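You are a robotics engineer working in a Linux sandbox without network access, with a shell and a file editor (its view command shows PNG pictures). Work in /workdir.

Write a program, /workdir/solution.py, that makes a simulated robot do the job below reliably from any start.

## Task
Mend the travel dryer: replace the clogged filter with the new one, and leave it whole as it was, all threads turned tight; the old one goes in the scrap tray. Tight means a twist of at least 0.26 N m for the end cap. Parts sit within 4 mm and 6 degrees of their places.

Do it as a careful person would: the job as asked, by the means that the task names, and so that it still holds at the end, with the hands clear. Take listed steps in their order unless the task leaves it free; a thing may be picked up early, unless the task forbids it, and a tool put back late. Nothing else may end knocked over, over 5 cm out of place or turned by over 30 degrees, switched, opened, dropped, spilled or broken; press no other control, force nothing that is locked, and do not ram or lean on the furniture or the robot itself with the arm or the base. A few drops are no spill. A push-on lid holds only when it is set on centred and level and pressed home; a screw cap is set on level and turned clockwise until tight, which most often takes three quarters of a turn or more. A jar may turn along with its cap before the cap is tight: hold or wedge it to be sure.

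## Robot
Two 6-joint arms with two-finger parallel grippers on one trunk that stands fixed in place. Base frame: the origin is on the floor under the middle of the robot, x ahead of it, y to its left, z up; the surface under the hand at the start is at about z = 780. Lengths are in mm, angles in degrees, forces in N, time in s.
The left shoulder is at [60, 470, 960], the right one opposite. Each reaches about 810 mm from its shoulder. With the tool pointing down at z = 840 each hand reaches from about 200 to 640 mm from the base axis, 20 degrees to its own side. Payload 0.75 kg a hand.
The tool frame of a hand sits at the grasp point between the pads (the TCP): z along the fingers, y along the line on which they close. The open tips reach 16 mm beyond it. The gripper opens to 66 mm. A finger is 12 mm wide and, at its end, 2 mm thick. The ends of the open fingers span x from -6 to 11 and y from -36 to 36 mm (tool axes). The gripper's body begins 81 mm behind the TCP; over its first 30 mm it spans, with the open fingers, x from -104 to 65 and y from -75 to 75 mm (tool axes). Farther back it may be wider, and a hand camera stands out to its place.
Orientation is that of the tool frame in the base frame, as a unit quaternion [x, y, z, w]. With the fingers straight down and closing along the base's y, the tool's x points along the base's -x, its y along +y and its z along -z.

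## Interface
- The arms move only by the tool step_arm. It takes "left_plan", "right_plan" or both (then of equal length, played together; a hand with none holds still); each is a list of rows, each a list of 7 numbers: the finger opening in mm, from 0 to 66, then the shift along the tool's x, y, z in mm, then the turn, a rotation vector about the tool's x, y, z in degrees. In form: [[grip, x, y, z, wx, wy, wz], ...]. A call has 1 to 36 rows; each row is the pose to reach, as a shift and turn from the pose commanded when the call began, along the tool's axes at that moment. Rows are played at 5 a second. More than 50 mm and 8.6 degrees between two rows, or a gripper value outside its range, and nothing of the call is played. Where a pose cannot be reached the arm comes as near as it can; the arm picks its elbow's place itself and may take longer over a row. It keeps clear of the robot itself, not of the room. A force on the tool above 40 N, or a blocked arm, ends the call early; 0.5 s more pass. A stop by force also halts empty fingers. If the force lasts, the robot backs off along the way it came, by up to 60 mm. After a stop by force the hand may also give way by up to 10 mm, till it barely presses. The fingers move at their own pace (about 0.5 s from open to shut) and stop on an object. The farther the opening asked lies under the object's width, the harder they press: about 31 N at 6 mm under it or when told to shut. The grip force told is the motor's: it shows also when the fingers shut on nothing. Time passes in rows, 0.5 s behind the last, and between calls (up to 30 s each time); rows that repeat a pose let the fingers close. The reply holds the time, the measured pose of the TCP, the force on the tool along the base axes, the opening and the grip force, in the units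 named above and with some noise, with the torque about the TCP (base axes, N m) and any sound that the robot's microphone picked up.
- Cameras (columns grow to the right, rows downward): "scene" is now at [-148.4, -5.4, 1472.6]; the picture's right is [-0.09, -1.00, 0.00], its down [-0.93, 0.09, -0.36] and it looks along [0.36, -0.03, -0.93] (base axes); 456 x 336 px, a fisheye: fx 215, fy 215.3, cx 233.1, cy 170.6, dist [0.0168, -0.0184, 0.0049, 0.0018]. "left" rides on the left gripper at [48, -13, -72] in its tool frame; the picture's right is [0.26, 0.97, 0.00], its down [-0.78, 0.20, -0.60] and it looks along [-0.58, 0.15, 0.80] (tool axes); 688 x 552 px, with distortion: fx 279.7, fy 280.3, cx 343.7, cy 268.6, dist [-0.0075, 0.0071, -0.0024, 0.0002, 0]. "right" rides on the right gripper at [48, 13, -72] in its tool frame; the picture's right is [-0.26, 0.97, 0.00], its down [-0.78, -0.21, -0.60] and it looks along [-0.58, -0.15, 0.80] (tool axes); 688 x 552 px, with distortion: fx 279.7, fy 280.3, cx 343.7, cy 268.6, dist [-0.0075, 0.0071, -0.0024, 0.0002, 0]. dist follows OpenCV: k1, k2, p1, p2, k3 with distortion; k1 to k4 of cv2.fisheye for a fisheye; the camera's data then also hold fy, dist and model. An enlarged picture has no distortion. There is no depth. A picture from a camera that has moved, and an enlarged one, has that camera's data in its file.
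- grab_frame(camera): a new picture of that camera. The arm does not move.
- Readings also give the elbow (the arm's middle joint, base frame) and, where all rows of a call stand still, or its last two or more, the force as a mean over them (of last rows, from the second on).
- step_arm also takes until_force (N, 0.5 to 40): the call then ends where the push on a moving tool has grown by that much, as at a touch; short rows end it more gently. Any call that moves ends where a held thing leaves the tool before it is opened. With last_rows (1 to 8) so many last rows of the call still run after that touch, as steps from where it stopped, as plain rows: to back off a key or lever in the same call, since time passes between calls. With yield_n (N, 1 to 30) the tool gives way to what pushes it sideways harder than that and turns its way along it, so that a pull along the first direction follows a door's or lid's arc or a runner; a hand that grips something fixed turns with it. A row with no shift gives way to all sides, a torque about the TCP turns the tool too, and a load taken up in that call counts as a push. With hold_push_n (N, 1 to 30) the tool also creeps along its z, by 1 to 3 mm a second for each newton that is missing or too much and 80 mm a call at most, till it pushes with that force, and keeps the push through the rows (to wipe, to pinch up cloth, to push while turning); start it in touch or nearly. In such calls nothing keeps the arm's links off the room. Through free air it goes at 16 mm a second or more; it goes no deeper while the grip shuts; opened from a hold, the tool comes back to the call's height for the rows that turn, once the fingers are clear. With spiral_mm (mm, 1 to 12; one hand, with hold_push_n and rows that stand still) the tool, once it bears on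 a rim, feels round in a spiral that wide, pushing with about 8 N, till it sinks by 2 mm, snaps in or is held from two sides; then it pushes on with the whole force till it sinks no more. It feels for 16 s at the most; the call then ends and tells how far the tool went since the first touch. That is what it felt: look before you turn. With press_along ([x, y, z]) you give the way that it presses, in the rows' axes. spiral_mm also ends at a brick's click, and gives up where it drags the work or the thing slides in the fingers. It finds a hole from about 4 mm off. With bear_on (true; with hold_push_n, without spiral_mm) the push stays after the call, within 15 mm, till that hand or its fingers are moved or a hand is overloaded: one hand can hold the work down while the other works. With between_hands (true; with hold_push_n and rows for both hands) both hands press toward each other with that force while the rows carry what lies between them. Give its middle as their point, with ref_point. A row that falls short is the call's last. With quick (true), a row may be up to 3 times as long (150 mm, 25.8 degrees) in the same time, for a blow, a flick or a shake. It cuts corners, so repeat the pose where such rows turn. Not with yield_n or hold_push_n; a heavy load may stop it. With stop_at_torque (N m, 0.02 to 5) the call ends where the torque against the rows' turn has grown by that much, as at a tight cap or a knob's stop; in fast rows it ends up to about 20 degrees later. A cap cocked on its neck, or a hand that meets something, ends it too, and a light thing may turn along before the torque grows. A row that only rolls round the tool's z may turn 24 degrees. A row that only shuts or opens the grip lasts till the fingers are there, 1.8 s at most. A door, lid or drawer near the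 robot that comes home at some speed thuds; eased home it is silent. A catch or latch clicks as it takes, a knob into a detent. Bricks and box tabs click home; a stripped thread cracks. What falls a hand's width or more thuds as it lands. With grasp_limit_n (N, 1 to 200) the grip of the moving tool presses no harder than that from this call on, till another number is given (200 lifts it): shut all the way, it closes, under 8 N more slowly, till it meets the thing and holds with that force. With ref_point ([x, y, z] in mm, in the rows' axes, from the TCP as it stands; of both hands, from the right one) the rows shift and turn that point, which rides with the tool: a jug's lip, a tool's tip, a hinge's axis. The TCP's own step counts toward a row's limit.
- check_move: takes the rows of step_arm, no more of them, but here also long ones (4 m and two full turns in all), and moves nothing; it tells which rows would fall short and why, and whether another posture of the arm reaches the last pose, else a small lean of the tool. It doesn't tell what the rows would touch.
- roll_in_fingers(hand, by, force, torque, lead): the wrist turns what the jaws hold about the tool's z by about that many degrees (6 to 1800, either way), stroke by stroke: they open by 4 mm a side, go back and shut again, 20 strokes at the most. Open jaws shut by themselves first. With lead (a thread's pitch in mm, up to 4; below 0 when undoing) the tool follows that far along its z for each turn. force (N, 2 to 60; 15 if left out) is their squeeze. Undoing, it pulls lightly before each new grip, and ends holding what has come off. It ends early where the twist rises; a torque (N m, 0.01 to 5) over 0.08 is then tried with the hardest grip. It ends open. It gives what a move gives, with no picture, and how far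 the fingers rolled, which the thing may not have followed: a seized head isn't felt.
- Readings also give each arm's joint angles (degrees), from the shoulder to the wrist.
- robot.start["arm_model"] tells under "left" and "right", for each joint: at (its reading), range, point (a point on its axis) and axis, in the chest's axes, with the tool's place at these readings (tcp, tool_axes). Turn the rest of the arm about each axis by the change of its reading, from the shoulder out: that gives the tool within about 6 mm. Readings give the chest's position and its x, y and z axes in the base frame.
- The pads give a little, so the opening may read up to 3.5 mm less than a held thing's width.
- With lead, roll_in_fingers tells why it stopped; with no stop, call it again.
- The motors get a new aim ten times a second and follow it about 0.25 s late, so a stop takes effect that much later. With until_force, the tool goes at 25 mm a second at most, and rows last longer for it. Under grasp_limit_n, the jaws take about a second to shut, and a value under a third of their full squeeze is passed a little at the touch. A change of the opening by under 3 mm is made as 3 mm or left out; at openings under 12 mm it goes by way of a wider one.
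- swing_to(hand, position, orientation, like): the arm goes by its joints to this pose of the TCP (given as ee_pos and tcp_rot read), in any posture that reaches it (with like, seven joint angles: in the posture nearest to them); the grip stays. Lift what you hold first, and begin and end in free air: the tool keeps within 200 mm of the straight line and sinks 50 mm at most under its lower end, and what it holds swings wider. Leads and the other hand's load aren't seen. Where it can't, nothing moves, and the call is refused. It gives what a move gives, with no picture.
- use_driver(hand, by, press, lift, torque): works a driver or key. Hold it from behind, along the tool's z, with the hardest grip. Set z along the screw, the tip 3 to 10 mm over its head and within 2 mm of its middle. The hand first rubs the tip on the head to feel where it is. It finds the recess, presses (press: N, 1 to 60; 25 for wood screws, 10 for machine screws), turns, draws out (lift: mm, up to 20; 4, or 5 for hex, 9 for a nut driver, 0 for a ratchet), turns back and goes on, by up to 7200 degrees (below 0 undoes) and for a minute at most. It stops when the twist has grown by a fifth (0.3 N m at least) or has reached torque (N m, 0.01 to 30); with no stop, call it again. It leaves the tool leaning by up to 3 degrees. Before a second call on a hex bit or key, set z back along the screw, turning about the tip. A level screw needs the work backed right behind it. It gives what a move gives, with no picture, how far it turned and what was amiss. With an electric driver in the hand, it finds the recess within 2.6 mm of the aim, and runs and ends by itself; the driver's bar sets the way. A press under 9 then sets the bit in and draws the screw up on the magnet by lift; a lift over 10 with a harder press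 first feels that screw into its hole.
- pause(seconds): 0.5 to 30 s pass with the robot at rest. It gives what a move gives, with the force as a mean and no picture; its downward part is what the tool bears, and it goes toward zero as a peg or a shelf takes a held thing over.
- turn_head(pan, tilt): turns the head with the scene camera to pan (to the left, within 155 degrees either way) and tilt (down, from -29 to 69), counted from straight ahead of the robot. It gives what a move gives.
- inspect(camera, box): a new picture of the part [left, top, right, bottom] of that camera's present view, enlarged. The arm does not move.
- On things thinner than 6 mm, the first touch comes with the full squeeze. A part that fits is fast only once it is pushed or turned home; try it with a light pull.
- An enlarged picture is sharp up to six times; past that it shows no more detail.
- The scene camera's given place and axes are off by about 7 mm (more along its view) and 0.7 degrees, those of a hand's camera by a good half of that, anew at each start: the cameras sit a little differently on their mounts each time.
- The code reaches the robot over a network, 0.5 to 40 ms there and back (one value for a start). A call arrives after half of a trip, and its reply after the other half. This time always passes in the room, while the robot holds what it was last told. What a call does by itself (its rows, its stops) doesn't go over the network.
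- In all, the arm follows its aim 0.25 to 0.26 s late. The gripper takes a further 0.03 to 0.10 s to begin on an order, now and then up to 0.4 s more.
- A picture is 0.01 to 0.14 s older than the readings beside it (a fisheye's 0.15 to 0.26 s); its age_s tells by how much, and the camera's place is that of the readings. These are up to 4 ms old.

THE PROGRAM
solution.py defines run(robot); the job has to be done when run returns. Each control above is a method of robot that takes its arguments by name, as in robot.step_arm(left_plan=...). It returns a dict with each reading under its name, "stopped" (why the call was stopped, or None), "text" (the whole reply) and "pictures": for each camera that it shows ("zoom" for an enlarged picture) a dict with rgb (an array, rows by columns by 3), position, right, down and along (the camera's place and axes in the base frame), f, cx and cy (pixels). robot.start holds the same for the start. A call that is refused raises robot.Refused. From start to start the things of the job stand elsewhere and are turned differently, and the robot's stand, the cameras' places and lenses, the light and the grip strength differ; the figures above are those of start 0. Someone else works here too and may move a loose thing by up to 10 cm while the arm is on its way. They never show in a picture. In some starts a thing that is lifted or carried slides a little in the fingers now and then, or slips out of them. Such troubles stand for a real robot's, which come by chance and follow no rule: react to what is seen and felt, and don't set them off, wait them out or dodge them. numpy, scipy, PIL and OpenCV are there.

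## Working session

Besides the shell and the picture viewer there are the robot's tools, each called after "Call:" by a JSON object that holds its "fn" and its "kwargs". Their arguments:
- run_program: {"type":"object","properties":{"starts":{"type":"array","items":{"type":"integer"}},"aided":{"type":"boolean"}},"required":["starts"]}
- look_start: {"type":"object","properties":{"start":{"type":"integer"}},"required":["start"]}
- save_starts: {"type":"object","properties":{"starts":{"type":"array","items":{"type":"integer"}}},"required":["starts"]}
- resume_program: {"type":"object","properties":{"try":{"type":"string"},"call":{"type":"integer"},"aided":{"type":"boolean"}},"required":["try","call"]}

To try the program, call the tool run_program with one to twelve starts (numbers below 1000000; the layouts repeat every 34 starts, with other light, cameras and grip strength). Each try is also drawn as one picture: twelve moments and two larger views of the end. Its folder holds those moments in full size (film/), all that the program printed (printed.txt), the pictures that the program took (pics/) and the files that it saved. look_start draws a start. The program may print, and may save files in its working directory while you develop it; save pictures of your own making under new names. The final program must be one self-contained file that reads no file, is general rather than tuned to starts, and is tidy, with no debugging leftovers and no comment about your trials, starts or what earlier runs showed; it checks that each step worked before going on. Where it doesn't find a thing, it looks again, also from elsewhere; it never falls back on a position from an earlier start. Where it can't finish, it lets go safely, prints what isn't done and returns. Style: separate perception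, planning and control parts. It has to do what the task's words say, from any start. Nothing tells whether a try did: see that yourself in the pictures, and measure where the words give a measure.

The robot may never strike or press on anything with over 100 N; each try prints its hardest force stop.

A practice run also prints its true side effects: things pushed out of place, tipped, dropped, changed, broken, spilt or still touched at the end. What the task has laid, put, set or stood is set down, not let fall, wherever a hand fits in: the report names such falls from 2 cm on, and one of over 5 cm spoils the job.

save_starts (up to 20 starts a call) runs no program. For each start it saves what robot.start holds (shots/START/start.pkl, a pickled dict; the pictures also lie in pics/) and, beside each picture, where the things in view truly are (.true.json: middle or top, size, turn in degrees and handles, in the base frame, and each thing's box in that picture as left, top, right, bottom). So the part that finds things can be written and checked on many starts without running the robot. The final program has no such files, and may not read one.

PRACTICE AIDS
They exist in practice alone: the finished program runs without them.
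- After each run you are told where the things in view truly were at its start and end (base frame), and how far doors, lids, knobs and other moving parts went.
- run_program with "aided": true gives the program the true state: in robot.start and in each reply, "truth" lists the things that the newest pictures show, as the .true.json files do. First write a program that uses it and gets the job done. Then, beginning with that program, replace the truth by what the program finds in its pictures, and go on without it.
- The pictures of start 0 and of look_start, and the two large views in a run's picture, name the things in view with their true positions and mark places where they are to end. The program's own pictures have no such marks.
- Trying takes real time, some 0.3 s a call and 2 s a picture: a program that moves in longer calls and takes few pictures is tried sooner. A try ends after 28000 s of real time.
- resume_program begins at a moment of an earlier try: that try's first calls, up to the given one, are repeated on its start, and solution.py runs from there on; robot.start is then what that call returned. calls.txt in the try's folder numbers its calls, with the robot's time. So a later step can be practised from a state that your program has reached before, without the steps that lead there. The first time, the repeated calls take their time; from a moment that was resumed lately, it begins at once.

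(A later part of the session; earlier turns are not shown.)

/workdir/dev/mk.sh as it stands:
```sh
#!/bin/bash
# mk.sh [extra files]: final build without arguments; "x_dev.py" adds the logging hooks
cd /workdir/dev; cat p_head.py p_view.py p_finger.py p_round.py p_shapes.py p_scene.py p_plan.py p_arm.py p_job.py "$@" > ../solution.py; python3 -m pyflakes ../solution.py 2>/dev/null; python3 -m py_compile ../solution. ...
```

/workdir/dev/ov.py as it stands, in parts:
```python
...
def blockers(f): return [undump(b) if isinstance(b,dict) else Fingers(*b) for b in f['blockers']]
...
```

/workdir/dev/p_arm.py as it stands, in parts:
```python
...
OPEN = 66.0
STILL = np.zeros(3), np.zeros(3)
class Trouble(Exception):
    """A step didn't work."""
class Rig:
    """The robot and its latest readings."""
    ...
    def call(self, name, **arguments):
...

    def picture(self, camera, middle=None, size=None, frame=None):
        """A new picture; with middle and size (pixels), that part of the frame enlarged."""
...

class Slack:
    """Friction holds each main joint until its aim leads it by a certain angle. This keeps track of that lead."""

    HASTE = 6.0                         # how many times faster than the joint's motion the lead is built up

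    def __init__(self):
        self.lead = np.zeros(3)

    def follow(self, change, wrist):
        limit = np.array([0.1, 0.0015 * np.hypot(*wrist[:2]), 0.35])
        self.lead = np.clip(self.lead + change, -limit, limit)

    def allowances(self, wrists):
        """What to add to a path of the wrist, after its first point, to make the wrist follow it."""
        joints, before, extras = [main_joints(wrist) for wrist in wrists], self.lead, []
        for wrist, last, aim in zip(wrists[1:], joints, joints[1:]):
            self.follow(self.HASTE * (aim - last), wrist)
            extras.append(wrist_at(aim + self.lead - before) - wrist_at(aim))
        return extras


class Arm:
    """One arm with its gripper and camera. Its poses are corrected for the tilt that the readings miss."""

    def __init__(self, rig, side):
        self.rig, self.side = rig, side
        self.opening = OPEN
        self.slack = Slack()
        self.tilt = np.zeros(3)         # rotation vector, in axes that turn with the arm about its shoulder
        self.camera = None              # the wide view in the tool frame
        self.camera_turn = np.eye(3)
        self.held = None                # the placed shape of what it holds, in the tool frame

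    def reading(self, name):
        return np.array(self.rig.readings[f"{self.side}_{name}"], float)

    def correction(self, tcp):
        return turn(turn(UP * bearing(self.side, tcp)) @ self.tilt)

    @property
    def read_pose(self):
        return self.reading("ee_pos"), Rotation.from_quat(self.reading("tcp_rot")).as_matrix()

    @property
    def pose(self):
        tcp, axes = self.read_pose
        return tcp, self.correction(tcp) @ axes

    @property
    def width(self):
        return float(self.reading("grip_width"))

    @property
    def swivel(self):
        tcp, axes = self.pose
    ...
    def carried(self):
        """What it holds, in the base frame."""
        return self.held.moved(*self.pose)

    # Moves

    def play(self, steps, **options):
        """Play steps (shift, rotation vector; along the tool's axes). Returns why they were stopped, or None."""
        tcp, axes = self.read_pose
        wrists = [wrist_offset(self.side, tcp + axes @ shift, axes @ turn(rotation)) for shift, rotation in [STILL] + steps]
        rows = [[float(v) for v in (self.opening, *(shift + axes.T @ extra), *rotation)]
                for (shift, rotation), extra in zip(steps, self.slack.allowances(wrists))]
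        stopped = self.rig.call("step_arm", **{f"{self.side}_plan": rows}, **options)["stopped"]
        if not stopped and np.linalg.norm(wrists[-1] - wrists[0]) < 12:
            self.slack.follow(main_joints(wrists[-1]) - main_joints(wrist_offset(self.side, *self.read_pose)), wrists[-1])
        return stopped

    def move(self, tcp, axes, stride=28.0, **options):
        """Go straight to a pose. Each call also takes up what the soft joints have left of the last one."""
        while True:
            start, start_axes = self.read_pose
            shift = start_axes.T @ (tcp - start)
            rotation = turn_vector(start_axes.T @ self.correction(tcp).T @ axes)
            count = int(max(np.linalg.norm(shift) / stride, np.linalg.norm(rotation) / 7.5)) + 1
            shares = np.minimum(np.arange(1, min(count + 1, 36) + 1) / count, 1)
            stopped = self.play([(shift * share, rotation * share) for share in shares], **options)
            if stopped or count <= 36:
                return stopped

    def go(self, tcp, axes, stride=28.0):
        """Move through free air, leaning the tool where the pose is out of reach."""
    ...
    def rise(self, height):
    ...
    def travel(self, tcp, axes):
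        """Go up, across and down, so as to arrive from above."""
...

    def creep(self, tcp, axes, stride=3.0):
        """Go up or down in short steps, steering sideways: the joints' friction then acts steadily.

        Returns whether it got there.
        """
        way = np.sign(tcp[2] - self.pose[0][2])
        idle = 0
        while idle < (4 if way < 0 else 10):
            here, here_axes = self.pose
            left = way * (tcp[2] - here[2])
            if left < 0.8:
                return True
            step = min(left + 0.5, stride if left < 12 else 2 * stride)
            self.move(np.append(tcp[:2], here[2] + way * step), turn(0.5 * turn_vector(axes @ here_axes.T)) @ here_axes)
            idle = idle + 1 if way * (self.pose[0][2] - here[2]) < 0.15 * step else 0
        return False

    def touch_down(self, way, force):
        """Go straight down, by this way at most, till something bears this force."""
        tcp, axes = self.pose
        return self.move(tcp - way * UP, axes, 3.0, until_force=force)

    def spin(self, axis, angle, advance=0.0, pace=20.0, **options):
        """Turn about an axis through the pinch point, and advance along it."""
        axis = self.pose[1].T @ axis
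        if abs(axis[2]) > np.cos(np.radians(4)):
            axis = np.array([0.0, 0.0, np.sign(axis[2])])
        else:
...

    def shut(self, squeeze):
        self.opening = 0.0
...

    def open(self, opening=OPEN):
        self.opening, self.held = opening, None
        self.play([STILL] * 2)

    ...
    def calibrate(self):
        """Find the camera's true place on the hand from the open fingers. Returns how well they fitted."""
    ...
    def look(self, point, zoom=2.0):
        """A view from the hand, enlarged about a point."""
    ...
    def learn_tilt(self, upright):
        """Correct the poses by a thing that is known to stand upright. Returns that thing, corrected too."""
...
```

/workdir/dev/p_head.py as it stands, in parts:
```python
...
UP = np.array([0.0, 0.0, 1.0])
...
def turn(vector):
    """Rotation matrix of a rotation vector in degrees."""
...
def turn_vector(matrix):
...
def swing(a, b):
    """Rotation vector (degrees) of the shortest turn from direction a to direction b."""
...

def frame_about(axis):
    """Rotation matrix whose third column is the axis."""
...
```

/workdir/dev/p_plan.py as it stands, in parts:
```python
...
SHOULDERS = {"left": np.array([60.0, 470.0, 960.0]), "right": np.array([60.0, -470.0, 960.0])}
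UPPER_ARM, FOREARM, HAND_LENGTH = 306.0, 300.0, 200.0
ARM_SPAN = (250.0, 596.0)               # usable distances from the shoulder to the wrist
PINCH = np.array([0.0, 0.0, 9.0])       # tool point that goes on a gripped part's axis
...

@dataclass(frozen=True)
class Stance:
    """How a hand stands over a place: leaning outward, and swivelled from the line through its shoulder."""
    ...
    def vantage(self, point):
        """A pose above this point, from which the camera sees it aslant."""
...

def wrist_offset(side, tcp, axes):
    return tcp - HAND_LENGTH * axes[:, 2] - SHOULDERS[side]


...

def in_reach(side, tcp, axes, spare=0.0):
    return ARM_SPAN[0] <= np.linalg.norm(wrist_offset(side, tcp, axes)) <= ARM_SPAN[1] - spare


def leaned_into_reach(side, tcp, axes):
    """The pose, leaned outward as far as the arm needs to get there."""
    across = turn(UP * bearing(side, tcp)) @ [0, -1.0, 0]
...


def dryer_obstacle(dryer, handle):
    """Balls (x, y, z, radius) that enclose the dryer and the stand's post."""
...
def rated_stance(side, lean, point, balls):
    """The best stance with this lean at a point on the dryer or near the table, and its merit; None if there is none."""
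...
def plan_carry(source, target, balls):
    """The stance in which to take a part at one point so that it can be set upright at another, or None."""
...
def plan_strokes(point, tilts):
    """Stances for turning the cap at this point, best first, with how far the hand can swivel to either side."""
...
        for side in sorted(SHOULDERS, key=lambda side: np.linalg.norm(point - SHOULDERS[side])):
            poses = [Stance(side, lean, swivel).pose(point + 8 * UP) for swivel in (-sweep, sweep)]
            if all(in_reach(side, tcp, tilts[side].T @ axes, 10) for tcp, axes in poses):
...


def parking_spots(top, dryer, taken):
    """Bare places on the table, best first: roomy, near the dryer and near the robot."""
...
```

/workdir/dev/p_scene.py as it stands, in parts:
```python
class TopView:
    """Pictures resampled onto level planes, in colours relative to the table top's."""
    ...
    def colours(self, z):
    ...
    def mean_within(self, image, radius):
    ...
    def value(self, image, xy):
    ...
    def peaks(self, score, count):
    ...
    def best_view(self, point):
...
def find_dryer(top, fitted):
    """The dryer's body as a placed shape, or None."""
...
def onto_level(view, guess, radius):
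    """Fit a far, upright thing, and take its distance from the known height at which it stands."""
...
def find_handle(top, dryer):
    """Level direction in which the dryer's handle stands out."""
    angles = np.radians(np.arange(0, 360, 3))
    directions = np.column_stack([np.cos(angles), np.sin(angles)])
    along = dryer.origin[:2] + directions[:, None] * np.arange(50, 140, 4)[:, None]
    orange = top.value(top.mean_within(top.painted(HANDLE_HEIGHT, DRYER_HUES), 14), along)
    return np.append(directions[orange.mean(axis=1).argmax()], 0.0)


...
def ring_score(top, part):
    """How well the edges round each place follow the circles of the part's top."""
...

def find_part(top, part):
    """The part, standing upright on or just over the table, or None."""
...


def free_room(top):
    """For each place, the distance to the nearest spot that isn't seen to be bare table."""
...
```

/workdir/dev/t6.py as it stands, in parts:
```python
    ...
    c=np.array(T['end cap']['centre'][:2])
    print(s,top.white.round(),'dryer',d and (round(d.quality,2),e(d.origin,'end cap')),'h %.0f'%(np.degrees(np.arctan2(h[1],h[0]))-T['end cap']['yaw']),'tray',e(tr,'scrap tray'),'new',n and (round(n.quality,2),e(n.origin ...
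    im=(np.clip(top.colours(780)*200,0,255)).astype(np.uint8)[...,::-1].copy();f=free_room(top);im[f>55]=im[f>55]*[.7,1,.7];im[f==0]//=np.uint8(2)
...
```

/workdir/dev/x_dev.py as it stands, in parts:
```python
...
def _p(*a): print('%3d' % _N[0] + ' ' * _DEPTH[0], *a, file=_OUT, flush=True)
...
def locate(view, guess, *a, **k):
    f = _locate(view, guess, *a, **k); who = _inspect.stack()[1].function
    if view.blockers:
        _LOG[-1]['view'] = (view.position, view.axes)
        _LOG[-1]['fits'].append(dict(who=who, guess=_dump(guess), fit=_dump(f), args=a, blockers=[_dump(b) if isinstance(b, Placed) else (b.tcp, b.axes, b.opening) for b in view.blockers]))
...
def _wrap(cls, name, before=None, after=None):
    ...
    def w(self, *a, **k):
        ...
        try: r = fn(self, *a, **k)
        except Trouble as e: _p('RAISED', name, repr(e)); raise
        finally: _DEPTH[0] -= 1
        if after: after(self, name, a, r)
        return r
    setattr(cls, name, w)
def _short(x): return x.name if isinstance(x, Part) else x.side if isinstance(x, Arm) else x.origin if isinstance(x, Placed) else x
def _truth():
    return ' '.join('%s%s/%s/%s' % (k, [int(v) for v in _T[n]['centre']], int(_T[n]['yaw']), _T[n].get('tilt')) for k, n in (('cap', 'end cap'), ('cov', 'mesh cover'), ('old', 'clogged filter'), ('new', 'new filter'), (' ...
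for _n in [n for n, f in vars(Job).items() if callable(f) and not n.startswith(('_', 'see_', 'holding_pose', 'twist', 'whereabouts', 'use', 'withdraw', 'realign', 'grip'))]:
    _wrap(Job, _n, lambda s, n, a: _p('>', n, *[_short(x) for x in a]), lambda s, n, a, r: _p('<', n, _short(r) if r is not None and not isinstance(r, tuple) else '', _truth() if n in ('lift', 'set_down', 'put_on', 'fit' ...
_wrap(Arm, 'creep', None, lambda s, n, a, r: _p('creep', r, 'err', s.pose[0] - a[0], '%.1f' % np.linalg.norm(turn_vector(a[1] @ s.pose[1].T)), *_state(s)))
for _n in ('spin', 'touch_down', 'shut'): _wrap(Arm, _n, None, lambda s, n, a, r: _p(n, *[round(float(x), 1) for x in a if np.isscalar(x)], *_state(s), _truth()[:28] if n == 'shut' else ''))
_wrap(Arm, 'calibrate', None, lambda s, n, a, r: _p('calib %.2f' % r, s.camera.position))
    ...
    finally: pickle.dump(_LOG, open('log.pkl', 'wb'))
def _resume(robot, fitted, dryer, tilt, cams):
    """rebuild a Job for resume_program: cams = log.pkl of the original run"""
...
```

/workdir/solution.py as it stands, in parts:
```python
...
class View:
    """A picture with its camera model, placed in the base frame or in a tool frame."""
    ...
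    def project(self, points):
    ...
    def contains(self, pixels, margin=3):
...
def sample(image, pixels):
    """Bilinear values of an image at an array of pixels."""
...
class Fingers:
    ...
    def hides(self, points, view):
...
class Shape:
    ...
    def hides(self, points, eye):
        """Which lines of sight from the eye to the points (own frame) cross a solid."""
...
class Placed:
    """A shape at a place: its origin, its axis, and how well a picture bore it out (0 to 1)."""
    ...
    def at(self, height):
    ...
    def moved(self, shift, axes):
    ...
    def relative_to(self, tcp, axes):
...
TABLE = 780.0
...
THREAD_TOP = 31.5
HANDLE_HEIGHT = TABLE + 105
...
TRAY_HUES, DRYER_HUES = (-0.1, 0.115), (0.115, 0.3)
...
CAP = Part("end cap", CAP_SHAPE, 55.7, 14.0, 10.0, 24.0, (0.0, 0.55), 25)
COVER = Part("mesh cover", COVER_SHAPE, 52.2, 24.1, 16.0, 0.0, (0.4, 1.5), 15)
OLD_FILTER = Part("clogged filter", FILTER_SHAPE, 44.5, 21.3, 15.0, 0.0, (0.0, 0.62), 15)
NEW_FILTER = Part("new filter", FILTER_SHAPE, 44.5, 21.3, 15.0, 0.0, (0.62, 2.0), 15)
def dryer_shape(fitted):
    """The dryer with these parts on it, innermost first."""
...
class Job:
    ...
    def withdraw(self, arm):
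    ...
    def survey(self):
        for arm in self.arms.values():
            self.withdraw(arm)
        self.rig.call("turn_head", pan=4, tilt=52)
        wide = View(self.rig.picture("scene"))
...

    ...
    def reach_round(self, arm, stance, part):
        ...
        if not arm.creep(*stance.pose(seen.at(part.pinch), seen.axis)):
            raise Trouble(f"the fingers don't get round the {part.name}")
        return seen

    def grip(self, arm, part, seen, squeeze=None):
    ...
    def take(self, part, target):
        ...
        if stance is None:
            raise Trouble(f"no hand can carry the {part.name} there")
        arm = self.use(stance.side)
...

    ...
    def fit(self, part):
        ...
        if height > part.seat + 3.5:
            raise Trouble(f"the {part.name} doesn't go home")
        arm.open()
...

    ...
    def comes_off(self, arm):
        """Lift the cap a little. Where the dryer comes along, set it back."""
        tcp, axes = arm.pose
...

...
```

```bash
cd /workdir
cd dev; python3 - <<'E'
s=open('p_plan.py').read()
a=s.index('def wrist_offset'); b=s.index('def leaned_into_reach')
s=s[:a]+'''def in_reach(side, tcp, axes, spare=0.0):
    span = np.linalg.norm(tcp - HAND_LENGTH * axes[:, 2] - SHOULDERS[side])
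    return ARM_SPAN[0] <= span <= ARM_SPAN[1] - spare


'''+s[b:]
s=s.replace("UPPER_ARM, FOREARM, HAND_LENGTH = 306.0, 300.0, 200.0","HAND_LENGTH = 200.0                     # from the wrist to the TCP")
a=s.index('def parking_spots')
s=s[:a]+'''def plan_parking(side, lean, part, spots, balls):
    """The best of these spots (merit, place) for this hand to stand the part on, or None."""
    best = (-np.inf, None)
    for merit, spot in sorted(spots, key=lambda item: -item[0]):
        if merit <= best[0]:
            break
        rating = rated_stance(side, lean, spot + part.pinch * UP, balls)
        if rating and merit + 2 * rating[0] > best[0]:
            best = merit + 2 * rating[0], spot
    return best[1]


def parking_spots(top, dryer, taken):
    """Bare places on the table, with their merit: best are roomy ones near the dryer and near the robot."""
    room, xy = free_room(top)[::8, ::8].ravel(), top.xy[::8, ::8].reshape(-1, 2)
    for place in taken:
        room = np.minimum(room, np.linalg.norm(xy - place[:2], axis=1) - 45)
    merit = np.minimum(room, 70) - 0.1 * np.abs(np.linalg.norm(xy - dryer[:2], axis=1) - 220) - 0.15 * xy[:, 0]
    return [(merit[i], np.append(xy[i], TABLE)) for i in np.flatnonzero(room > 42)]
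'''
s=s.replace('''    for lean, sweep in ((0, 155), (12, 60), (16, 60), (20, 55), (25, 50), (30, 45), (35, 40), (40, 30)):
        for side in sorted(SHOULDERS, key=lambda side: np.linalg.norm(point - SHOULDERS[side])):
''','''    for lean, sweep in ((0, 155), (12, 60), (16, 60), (20, 55), (25, 50), (30, 45), (35, 40), (40, 30)):
        for side in nearest_first(point):
''')
s=s.replace('''@dataclass(frozen=True)
class Stance:''','''def nearest_first(point):
    return sorted(SHOULDERS, key=lambda side: np.linalg.norm(point - SHOULDERS[side]))


@dataclass(frozen=True)
class Stance:''')
open('p_plan.py','w').write(s)

s=open('p_arm.py').read()
a=s.index('class Slack:'); b=s.index('class Arm:')
s=s[:a]+s[b:]
s=s.replace("        self.slack = Slack()\n","")
a=s.index("        tcp, axes = self.read_pose\n        wrists"); b=s.index("    def move(")
s=s[:a]+'''        rows = [[float(v) for v in (self.opening, *shift, *rotation)] for shift, rotation in steps]
        return self.rig.call("step_arm", **{f"{self.side}_plan": rows}, **options)["stopped"]

'''+s[b:]
a=s.index("    def creep("); b=s.index("    def touch_down(")
s=s[:a]+'''    def creep(self, tcp, axes):
        """Go up or down in short steps, steering sideways: the joints' friction then acts steadily.

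        Returns whether it got there.
        """
        way = np.sign(tcp[2] - self.pose[0][2])
        unanswered = 0.0
        while unanswered < (25 if way < 0 else 40):
            here, here_axes = self.pose
            left = way * (tcp[2] - here[2])
            if left < 0.8:
                return True
            step = min(left + 0.5, 3.0 if left < 12 else 6.0)
            if self.move(here + np.append(0.6 * (tcp - here)[:2], way * step),
                         turn(0.3 * turn_vector(axes @ here_axes.T)) @ here_axes):
                break
            unanswered += step - way * (self.pose[0][2] - here[2])
        return False

'''+s[b:]
a=s.index("    def spin("); b=s.index("    def shut(")
s=s[:a]+'''    def spin(self, axis, angle, shift=np.zeros(3), pace=20.0, **options):
        """Turn about an axis through the pinch point while that point shifts."""
        axis, shift = self.pose[1].T @ axis, self.pose[1].T @ shift
        if abs(axis[2]) > np.cos(np.radians(5)):
            axis = np.array([0.0, 0.0, np.sign(axis[2])])
        else:
            pace = min(pace, 8.0)
        count = min(int(abs(angle) / pace) + 1, 35)
        shares = np.minimum(np.arange(1, count + 2) / count, 1)
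        return self.play([(PINCH - turn(axis * angle * share) @ PINCH + shift * share, axis * angle * share)
                          for share in shares], **options)

'''+s[b:]
s=s.replace('''    @property
    def carried(self):''','''    @property
    def twist(self):
        """The torque against a clockwise turn about the vertical, from the joint that rolls the hand."""
        along = -self.pose[1][:, 2]
        return float(self.reading("moment") @ along / along[2])

    @property
    def carried(self):''')
s=s.replace("        self.held = None                # the placed shape of what it holds, in the tool frame\n","        self.part = self.held = None    # what it holds, and its placed shape in the tool frame\n")
s=s.replace("self.opening, self.held = opening, None","self.opening, self.part, self.held = opening, None, None")
s=s.replace("stride=28.0","stride=30.0")
open('p_arm.py','w').write(s)

s=open('p_scene.py').read()
a=s.index("def find_part("); b=s.index("def free_room(")
s=s[:a]+'''def find_parts(top, part):
    """Things that look like the part, standing upright on or just over the table; the most alike first."""
    tone = top.colours(TABLE + part.height + 4).mean(axis=2)
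    fits = [onto_level(top.best_view([*xy, TABLE]), Placed(part.shape, [*xy, TABLE + 4], UP), 6)
            for xy in top.peaks(ring_score(top, part), 8)
            if part.tone[0] <= np.median(top.value(tone, xy + circle(18, 16)[:, :2])) <= part.tone[1]]
    return sorted((fit for fit in fits if fit.quality > 0.35), key=lambda fit: -fit.quality)


def lies_in_tray(view, point):
    """Whether the floor round this point, as far as it is seen, has the tray's colour."""
    points = point + np.vstack([circle(radius, 36) for radius in (30, 35, 40)])
    seen = view.contains(view.project(points))
    for blocker in view.blockers:
        seen &= ~blocker.hides(points, view)
    red, green, _ = sample(view.smooth, view.project(points)).T
    painted = seen & (red - green > 0.16 * (red + green))
    if painted.sum() < 15:
        return False
    return (seen & ~painted & (green > 0.8 * np.median(red[painted]))).sum() < 0.25 * painted.sum()


'''+s[b:]
s=s.replace('''    angles = np.radians(np.arange(0, 360, 3))
    directions = np.column_stack([np.cos(angles), np.sin(angles)])
    along = dryer.origin[:2] + directions[:, None] * np.arange(50, 140, 4)[:, None]
    orange = top.value(top.mean_within(top.painted(HANDLE_HEIGHT, DRYER_HUES), 14), along)
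    return np.append(directions[orange.mean(axis=1).argmax()], 0.0)''','''    directions = circle(1, 120)
    along = dryer.origin + directions[:, None] * np.arange(50, 140, 4)[:, None]
    orange = top.value(top.mean_within(top.painted(HANDLE_HEIGHT, DRYER_HUES), 14), along[..., :2])
    return directions[orange.mean(axis=1).argmax()]''')
open('p_scene.py','w').write(s)
s=open('p_head.py').read()
s=s.replace('''def frame_about(''','''def circle(radius, count):
    """Points on a level circle round the origin."""
    angles = np.linspace(0, 2 * np.pi, count, endpoint=False)
    return radius * np.column_stack([np.cos(angles), np.sin(angles), 0 * angles])


def level_distance(a, b):
    return float(np.linalg.norm((np.asarray(a) - b)[:2]))


def frame_about(''')
open('p_head.py','w').write(s)
E
cat > p_job.py <<'E'


# ======================================================================================================================
# The job
# ======================================================================================================================

MENDED = [NEW_FILTER, COVER, CAP]
PITCH, THREAD_LENGTH = 2.0, 6.0
TIGHT = 0.40                            # N m as read, for at least 0.26 in truth
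FIRM = 40
OVERVIEW = (160, -520), (700, 640)


class Bench:
    """What is known of the things on the table, and the close looks that keep it up to date."""

    def __init__(self):
        self.fitted = [OLD_FILTER, COVER, CAP]      # innermost first
        self.loose = {}                             # placed shapes of the other parts, as far as they are known
        self.lost = {}                              # where missing parts were last seen
        self.dryer = self.handle = None
        self.top = self.dryer_in_top = self.tray_in_top = None

    @property
    def shift(self):
        """From places in the top view to places as the hand that last saw the dryer has them."""
        return (self.dryer.origin - self.dryer_in_top) * [1, 1, 0]

    @property
    def tray(self):
        return self.tray_in_top + self.shift

    @property
    def obstacles(self):
        return dryer_obstacle(self.dryer, self.handle)

    def place_of(self, part):
        if part in self.fitted:
            return Placed(part.shape, self.dryer.at(part.seat), self.dryer.axis)
        return self.loose[part]

    def parking(self, side, lean, part):
        taken = [place.origin - self.shift for place in self.loose.values()]
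        spots = [(merit, spot + self.shift) for merit, spot in parking_spots(self.top, self.dryer_in_top, taken)]
        return plan_parking(side, lean, part, spots, self.obstacles)

    def lose(self, part, point):
        self.loose.pop(part, None)
        self.lost[part] = point

    def see_dryer(self, arm, view, radius, fitted=None):
        """Fit the dryer. A look with a wide radius finds it standing freely, and so also shows the hand's tilt."""
        wide = radius > 15 and arm.part is None
        shape = dryer_shape(self.fitted if fitted is None else fitted)
        fit = locate(view, Placed(shape, self.dryer.origin, UP if wide else self.dryer.axis),
                     radius, min(radius, 15), 4 if wide else 1.5)
        if fit.quality < 0.3:
            raise Trouble("the dryer isn't where it was")
        self.dryer = arm.learn_tilt(fit) if wide else fit

    def see_part(self, arm, part, radius):
        view = arm.look(self.place_of(part).at(part.height / 2))
        if part in self.fitted:
            self.see_dryer(arm, view, radius)
            if radius > 15:
                return self.place_of(part)
            fit = locate(view, self.place_of(part), *((6, 7, 2) if part is CAP else (3, 4, 1)))
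            if fit.quality < 0.3:
                raise Trouble(f"the {part.name} isn't seen on the dryer")
            return fit
        fit = locate(view, self.loose[part], radius, min(radius, 15), 2)
        if fit.quality < 0.42:
            self.lose(part, self.loose[part].origin)
            raise Trouble(f"the {part.name} isn't where it was")
        self.loose[part] = fit
        return fit

    def see_cap(self, arm, cap):
        """The cap on its thread, between the open fingers."""
        view = arm.look(cap.origin)
        cap = locate(view, Placed(CAP.shape, cap.origin, self.dryer.axis), 7, 7, 2)
        if cap.quality < 0.35:
            raise Trouble("the end cap isn't seen on its thread")
        view.blockers.append(cap)
        self.see_dryer(arm, view, 6, self.fitted[:2])
        return cap

    @staticmethod
    def see_held(arm, point=None, zoom=2.0):
        """Find how the held part lies in the fingers. Returns the view."""
        if not arm.holds:
            raise Trouble(f"the {arm.part.name} has slipped out")
        view = arm.look(arm.carried.at(arm.part.height / 2) if point is None else point, zoom)
        fit = locate(view, arm.carried, 8, 8, 5)
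        if fit.quality < 0.35:
            raise Trouble(f"the {arm.part.name} isn't seen in the fingers")
        arm.held = fit.relative_to(*arm.pose)
        view.blockers.append(fit)
        return view

    def held_height(self, arm, radius):
        """Look at the held part and the dryer together. Returns how far its underside is over the body."""
        view = self.see_held(arm, (arm.carried.origin + self.dryer.origin) / 2, 1.7)
        self.see_dryer(arm, view, radius, [part for part in self.fitted if part is not arm.part])
        return (arm.carried.origin - self.dryer.origin) @ self.dryer.axis


class Job:
    """The steps of the job. Each starts and ends with empty hands, so that any of them can be tried again."""

    def __init__(self, robot):
        self.rig = Rig(robot)
        self.arms = {side: Arm(self.rig, side) for side in SHOULDERS}
        self.bench = Bench()
        self.scrapped = self.tight = self.cocked = False

    # Looking over the table

    def use(self, side):
        """This arm, with the other one out of its way."""
        for other in self.arms.values():
            if other.side != side:
                other.withdraw()
        return self.arms[side]

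    def overviews(self):
        """Top views of the table: the head's, then those of the hands from several places."""
        yield self.bench.top
        for side, x, y in (("left", 300, 330), ("right", 300, -330), ("left", 330, 100), ("right", 330, -100),
                           ("left", 230, 230), ("right", 230, -230), ("left", 450, 300), ("right", 450, -300)):
            arm, point = self.use(side), np.array([x, y, TABLE + 290])
            arm.travel(point, Stance(side, -10).axes(point))
            yield TopView([arm.look(point, 1)], *OVERVIEW)

    def look_for(self, name, finder):
        for top in self.overviews():
            found = finder(top)
            if found is not None:
                return top, found
        raise Trouble(f"the {name} isn't found")

    def survey(self):
        bench = self.bench
        self.use(None) if False else [arm.withdraw() for arm in self.arms.values()]
        self.rig.call("turn_head", pan=4, tilt=52)
        wide = View(self.rig.picture("scene"))
        tiles = [View(self.rig.picture("scene", wide.project([390, y, TABLE + 20]), np.full(2, 120), wide.size))
                 for y in (-280, 60, 400)]
        bench.top = TopView(tiles, *OVERVIEW)
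        for arm in self.arms.values():
            if arm.camera is None:
                arm.calibrate()
        bench.tray_in_top = self.look_for("scrap tray", find_tray)[1]
        top, dryer = self.look_for("dryer", lambda top: find_dryer(top, bench.fitted))
        bench.handle = find_handle(top, dryer)
        if bench.dryer is None or level_distance(dryer.origin, bench.dryer_in_top) > 10:
            bench.dryer = dryer
        bench.dryer_in_top = dryer.origin.copy()

    def search(self, part):
        """Find a part whose place isn't known, and make sure of it from near by."""
        bench, tried = self.bench, []
        last = bench.lost.get(part)
        for top in self.overviews():
            candidates = find_parts(top, part)
            if last is not None:
                candidates.sort(key=lambda fit: level_distance(fit.origin, last) > 140)
            for guess in candidates:
                guess.origin += bench.shift
                others = tried + [place.origin for place in bench.loose.values()]
                stance = plan_carry(guess.at(part.pinch), guess.at(part.pinch), bench.obstacles)
                if stance is None or any(level_distance(guess.origin, other) < 30 for other in others):
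                    continue
                arm = self.use(stance.side)
                arm.travel(*stance.vantage(guess.at(part.pinch)))
                fit = locate(arm.look(guess.at(part.height / 2)), guess, 35, 15, 3)
                if fit.quality > 0.5:
                    bench.loose[part] = fit
                    return
                tried.append(guess.origin)
        raise Trouble(f"the {part.name} isn't found")

    def place_of(self, part):
        if part not in self.bench.fitted and part not in self.bench.loose:
            self.search(part)
        return self.bench.place_of(part)

    # Taking and putting

    def reach_round(self, stance, part):
        """Bring the open fingers round a part. Returns the arm, and the part as seen from near by."""
        arm = self.use(stance.side)
        for _ in range(3):
            aimed = self.bench.place_of(part).at(part.pinch)
            arm.travel(*stance.vantage(aimed))
            seen = self.bench.see_part(arm, part, 35)
            if level_distance(seen.at(part.pinch), aimed) < 15:
                break
        arm.go(*stance.pose(seen.at(part.pinch + 40), seen.axis))
        arm.creep(*stance.pose(seen.at(part.pinch + 24), seen.axis))
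        seen = self.bench.see_part(arm, part, 6)
        if not arm.creep(*stance.pose(seen.at(part.pinch), seen.axis)):
            raise Trouble(f"the fingers don't get round the {part.name}")
        return arm, seen

    def lift(self, arm):
        bench, part = self.bench, arm.part
        bench.loose.pop(part, None)
        if part in bench.fitted:
            bench.fitted.remove(part)
        self.draw_off(arm)
        arm.rise(arm.pose[0][2] + 35)
        bench.see_held(arm)

    def draw_off(self, arm):
        """Draw a held part that is round the spigot straight off it."""
        dryer, origin = self.bench.dryer, arm.carried.origin
        way = THREAD_TOP + 6 - (origin - dryer.origin) @ dryer.axis
        if level_distance(origin, dryer.origin) < 40 and 0 < way < 50:
            tcp, axes = arm.pose
            if not arm.creep(tcp + way * dryer.axis, axes):
                raise Trouble(f"the {arm.part.name} doesn't come off")

    def take(self, part, stance):
        arm, seen = self.reach_round(stance, part)
        arm.grip(part, seen, part.squeeze)
        self.lift(arm)
        return arm

    def carry_stance(self, part, target):
        stance = plan_carry(self.place_of(part).at(part.pinch), target + part.pinch * UP, self.bench.obstacles)
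        if stance is None:
            raise Trouble(f"no hand can carry the {part.name} there")
        return stance

    def set_down(self, arm, spot, in_tray=False):
        bench, part = self.bench, arm.part
        rating = rated_stance(arm.side, arm.lean, spot + part.pinch * UP, bench.obstacles)
        if rating is None:
            raise Trouble(f"the {part.name} can't be set down there")
        arm.travel(*arm.holding_pose(rating[1], spot + 40 * UP, UP))
        view = bench.see_held(arm)
        if in_tray and not lies_in_tray(view, spot):
            raise Trouble("the scrap tray isn't where it was")
        arm.go(*arm.holding_pose(rating[1], spot + 20 * UP, UP), 8)
        if not arm.touch_down(50, 4) or not arm.holds or arm.carried.origin[2] > spot[2] + 12:
            raise Trouble(f"the {part.name} doesn't come to stand")
        bench.loose[part] = arm.carried
        arm.open(min(part.width + 14, OPEN))
        arm.rise(arm.pose[0][2] + 50)
        arm.open()
        bench.see_part(arm, part, 10)

    def park(self, arm):
        spot = self.bench.parking(arm.side, arm.lean, arm.part)
        if spot is None:
            raise Trouble(f"there is no room for the {arm.part.name}")
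        self.set_down(arm, spot)

    def put_on(self, arm):
        """Bring the held part over the spigot and down till it bears. Returns its height over the body."""
        bench, stance = self.bench, Stance(arm.side, arm.lean)

        def pose(height):
            return arm.holding_pose(stance, bench.dryer.at(height), bench.dryer.axis)

        arm.travel(*pose(THREAD_TOP + 50))
        bench.held_height(arm, 35)
        arm.go(*pose(THREAD_TOP + 32))
        arm.creep(*pose(THREAD_TOP + 16))
        bench.held_height(arm, 6)
        arm.creep(*pose(THREAD_TOP + 1))
        if arm.part is not CAP:
            arm.creep(*pose(arm.part.seat + 3))
        arm.touch_down(25, 4)
        return bench.held_height(arm, 6)

    # The cover and the filters

    def take_off_cover(self):
        point = self.bench.place_of(COVER).at(COVER.pinch)
        for lean in (20, 30, 10, 40):
            for side in nearest_first(point):
                if (rated_stance(side, lean, point, self.bench.obstacles)
                        and self.bench.parking(side, lean, COVER) is not None):
                    return self.park(self.take(COVER, Stance(side, lean)))
        raise Trouble("there is no room for the mesh cover")

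    def scrap_filter(self):
        arm = self.take(OLD_FILTER, self.carry_stance(OLD_FILTER, self.bench.tray))
        self.set_down(arm, self.bench.tray, in_tray=True)
        self.scrapped = True

    def fit(self, part):
        arm = self.take(part, self.carry_stance(part, self.bench.dryer.at(part.seat)))
        if self.put_on(arm) > part.seat + 3.5:
            raise Trouble(f"the {part.name} doesn't go home")
        self.bench.fitted.append(part)
        arm.open()
        arm.rise(arm.pose[0][2] + 50)
        self.bench.see_part(arm, part, 6)

    # The cap

    def strokes(self, suits=lambda stance: True):
        tilts = {side: arm.correction(self.bench.dryer.origin) for side, arm in self.arms.items()}
        for stance, sweep in plan_strokes(self.bench.dryer.at(CAP.seat + CAP.pinch), tilts):
            if suits(stance):
                return stance, sweep
        raise Trouble("no hand can turn the end cap")

    def grip_anew(self, arm, stance, cap, squeeze):
        """Swing the open fingers round the cap to this stance, centre them and grip. Returns the cap as seen."""
        arm.spin(self.bench.dryer.axis, stance.swivel - arm.swivel)
        cap = self.bench.see_cap(arm, cap)
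        axis = self.bench.dryer.axis
        goal, axes = stance.pose(cap.at(CAP.pinch), axis)
        for _ in range(3):
            error = goal - arm.pose[0]
            centred = np.linalg.norm(error[:2]) < 2.5 and error[2] < 5
            if centred and error[2] > -2.5:
                break
            if stance.lean and abs(stance.swivel) > 20:
                # Arriving by the same swing each time leaves the joints' friction as it was.
                arm.spin(axis, -0.5 * stance.swivel, error)
                arm.spin(axis, 0.5 * stance.swivel)
                continue
            if not centred:
                arm.go(goal + 25 * UP, axes)
            arm.creep(goal, axes)
        arm.grip(CAP, cap, squeeze)
        return cap

    def comes_off(self, arm):
        """Lift the cap a little. Where the dryer comes along, set it back."""
        standing = self.bench.dryer
        tcp, axes = arm.pose
        arm.creep(tcp + 6 * standing.axis, axes)
        if self.bench.held_height(arm, 12) > CAP.seat + THREAD_LENGTH + 3:
            return True
        arm.touch_down(40, 3)
        self.bench.dryer = standing
        return False

    def unscrew(self):
        bench = self.bench
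        bench.fitted.remove(CAP) if False else None
        stance, sweep = self.strokes(lambda stance: bench.parking(stance.side, stance.lean, CAP) is not None)
        arm, cap = self.reach_round(stance, CAP)
        advance = PITCH * sweep / 180
        loosened = (cap.origin - bench.dryer.origin) @ bench.dryer.axis - CAP.seat
        seated = None
        for _ in range(2200 // (2 * sweep)):
            cap = self.grip_anew(arm, Stance(stance.side, stance.lean, -sweep), cap, FIRM)
            if seated is None:
                seated = cap.origin[2] - (loosened if loosened > 2 else 0)
                arm.spin(bench.dryer.axis, 25, pace=5)
            stopped = arm.spin(bench.dryer.axis, sweep - arm.swivel, advance * bench.dryer.axis, 9, stop_at_torque=0.2)
            if (stopped or cap.origin[2] + advance > seated + THREAD_LENGTH) and self.comes_off(arm):
                self.cocked = False
                self.lift(arm)
                return self.park(arm)
            arm.open()
        raise Trouble("the end cap doesn't come off")

    def screw_on(self):
        bench = self.bench
        if CAP in bench.fitted:
            stance, sweep = self.strokes()
            arm, cap = self.reach_round(stance, CAP)
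            arm.grip(CAP, cap, CAP.squeeze)
        else:
            point = self.place_of(CAP).at(CAP.pinch)
            stance, sweep = self.strokes(lambda stance: rated_stance(stance.side, stance.lean, point, bench.obstacles))
            arm = self.take(CAP, rated_stance(stance.side, stance.lean, point, bench.obstacles)[1])
            if self.put_on(arm) > CAP.seat + THREAD_LENGTH + 3.5:
                raise Trouble("the end cap doesn't sit on its thread")
            bench.fitted.append(CAP)
        for _ in range(2200 // (2 * sweep)):
            angle = -sweep - arm.swivel
            stopped = arm.spin(bench.dryer.axis, angle, PITCH * angle / 360 * bench.dryer.axis, 9, stop_at_torque=0.15)
            cap = arm.carried
            arm.open()
            cap = self.grip_anew(arm, Stance(stance.side, stance.lean, 10 if stopped else sweep), cap,
                                 FIRM if stopped else CAP.squeeze)
            if stopped and self.tighten(arm, cap):
                arm.open()
                bench.see_cap(arm, cap)
                self.tight = True
                return
        raise Trouble("the end cap doesn't get tight")

    def tighten(self, arm, cap):
        """Turn the gripped cap on in small steps. Returns whether it got tight."""
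        dryer = self.bench.dryer
        high = (cap.origin - dryer.origin) @ dryer.axis > CAP.seat + 3
        for _ in range(20):
            arm.spin(dryer.axis, -1.5)
            if high and arm.twist > TIGHT / 2:
                self.cocked = True
                raise Trouble("the end cap binds before it is down")
            if arm.twist > TIGHT:
                return True
        return False

    # The whole

    def next_step(self):
        """Do the next thing that is missing."""
        fitted = self.bench.fitted
        holding = [arm for arm in self.arms.values() if arm.part]
        if holding:
            self.park(holding[0])
        elif CAP in fitted and (self.cocked or not self.scrapped):
            self.unscrew()
        elif COVER in fitted and not self.scrapped:
            self.take_off_cover()
        elif not self.scrapped:
            self.scrap_filter()
        elif len(fitted) < 2:
            self.fit(MENDED[len(fitted)])
        else:
            self.screw_on()

    def get_clear(self):
        """After a trouble: let go of what is on the dryer or has slipped out, and keep the rest."""
        for arm in self.arms.values():
            if arm.part and arm.part not in self.bench.fitted:
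                if arm.holds:
                    self.draw_off(arm)
                    continue
                self.bench.lose(arm.part, arm.pose[0])
            if arm.opening < OPEN:
                arm.open()

    def do(self):
        troubles, surveyed = 0, False
        while not self.tight and troubles < 4:
            try:
                if not surveyed:
                    self.get_clear()
                    self.survey()
                    if NEW_FILTER not in self.bench.lost and NEW_FILTER not in self.bench.loose and not self.scrapped:
                        for fit in find_parts(self.bench.top, NEW_FILTER)[:1]:
                            self.bench.loose[NEW_FILTER] = fit
                    surveyed = True
                self.next_step()
            except Trouble as trouble:
                print(f"Trouble: {trouble}.")
                troubles, surveyed = troubles + 1, False
        for arm in self.arms.values():
            arm.withdraw()


def run(robot):
    Job(robot).do()
E
python3 - <<'E'
s=open('p_job.py').read()
s=s.replace("        self.use(None) if False else [arm.withdraw() for arm in self.arms.values()]\n","        for arm in self.arms.values():\n            arm.withdraw()\n").replace("        bench.fitted.remove(CAP) if False else None\n","")
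open('p_job.py','w').write(s)
s=open('p_arm.py').read()
s=s.replace('''    def creep(self, tcp, axes):''','''    def withdraw(self):
        """Go aside, out of the other arm's way and out of the head's sight of the table."""
        rest = SHOULDERS[self.side] * [0, 0.85, 0] + [290, 0, TABLE + 280]
        if np.linalg.norm(self.pose[0] - rest) > 30:
            self.travel(rest, Stance(self.side, self.lean if self.part else -10).axes(rest))

    def creep(self, tcp, axes):''')
s=s.replace('''    def shut(self, squeeze):
        self.opening = 0.0
        self.play([STILL] * 3, grasp_limit_n=squeeze)
''','''    def grip(self, part, seen, squeeze):
        self.opening = 0.0
        self.play([STILL] * 3, grasp_limit_n=squeeze)
        if abs(self.width - part.width) > 4:
            raise Trouble(f"the fingers missed the {part.name}")
        self.part, self.held = part, seen.relative_to(*self.pose)
        self.held.origin[1] = 0.0
''')
s=s.replace('''        return self.held.moved(*self.pose)
''','''        return self.held.moved(*self.pose)

    @property
    def holds(self):
        return abs(self.width - self.part.width) < 4

    @property
    def lean(self):
        """How far the tool leans when the held part is upright."""
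        return float(np.degrees(np.arctan2(-self.held.axis[0], -self.held.axis[2])))

    def holding_pose(self, stance, origin, axis):
        """The tool pose, near the stance's, that puts the held part's underside here and its axis this way."""
        axes = stance.axes(origin, axis)
        axes = turn(swing(axes @ self.held.axis, axis)) @ axes
        return origin - axes @ self.held.origin, axes
''')
open('p_arm.py','w').write(s)
s=open('x_dev.py').read()
a=s.index("for _n in [n for n, f in vars(Job)"); b=s.index("_wrap(Arm, 'creep'")
s=s[:a]+'''for _n in [n for n, f in vars(Job).items() if callable(f) and not n.startswith(('_', 'place_of', 'use', 'overviews', 'look_for', 'draw_off', 'next_step', 'grip_anew', 'reach_round', 'take', 'carry_stance'))]:
    _wrap(Job, _n, lambda s, n, a: _p('>', n, *[_short(x) for x in a if not callable(x)]), lambda s, n, a, r: _p('<', n, _short(r) if r is not None else '', _truth() if n in ('lift', 'set_down', 'put_on', 'fit', 'screw_on', 'survey', 'search') else '') if r is not None or n in ('lift', 'set_down', 'fit', 'screw_on', 'survey', 'search') else None)
'''+s[b:]
s=s.replace("('spin', 'touch_down', 'shut')","('spin', 'touch_down', 'grip')").replace("if n == 'shut'","if n == 'grip'")
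s=s.replace("        except Trouble as e: _p('RAISED', name, repr(e)); raise\n","        except Trouble as e:\n            if not hasattr(e, 'shown'): e.shown = 1; _p('RAISED', name, repr(e), _truth())\n            raise\n")
s=s.replace("    if view.blockers:\n","    if view.blockers and who != 'onto_level':\n")
s=s[:s.index("def _resume(")]
open('x_dev.py','w').write(s)
E
./mk.sh x_dev.py; python3 - <<'E'
exec(open('/workdir/solution.py').read().split('# ---- dev hooks')[0])
for l in (0,20):
    ax=Stance('left',l).axes([300,100,900]); h=ax.T@UP; print(np.degrees(np.arctan2(-h[0],-h[2])))
E
```

```text
-0.0
19.999999999999996
```

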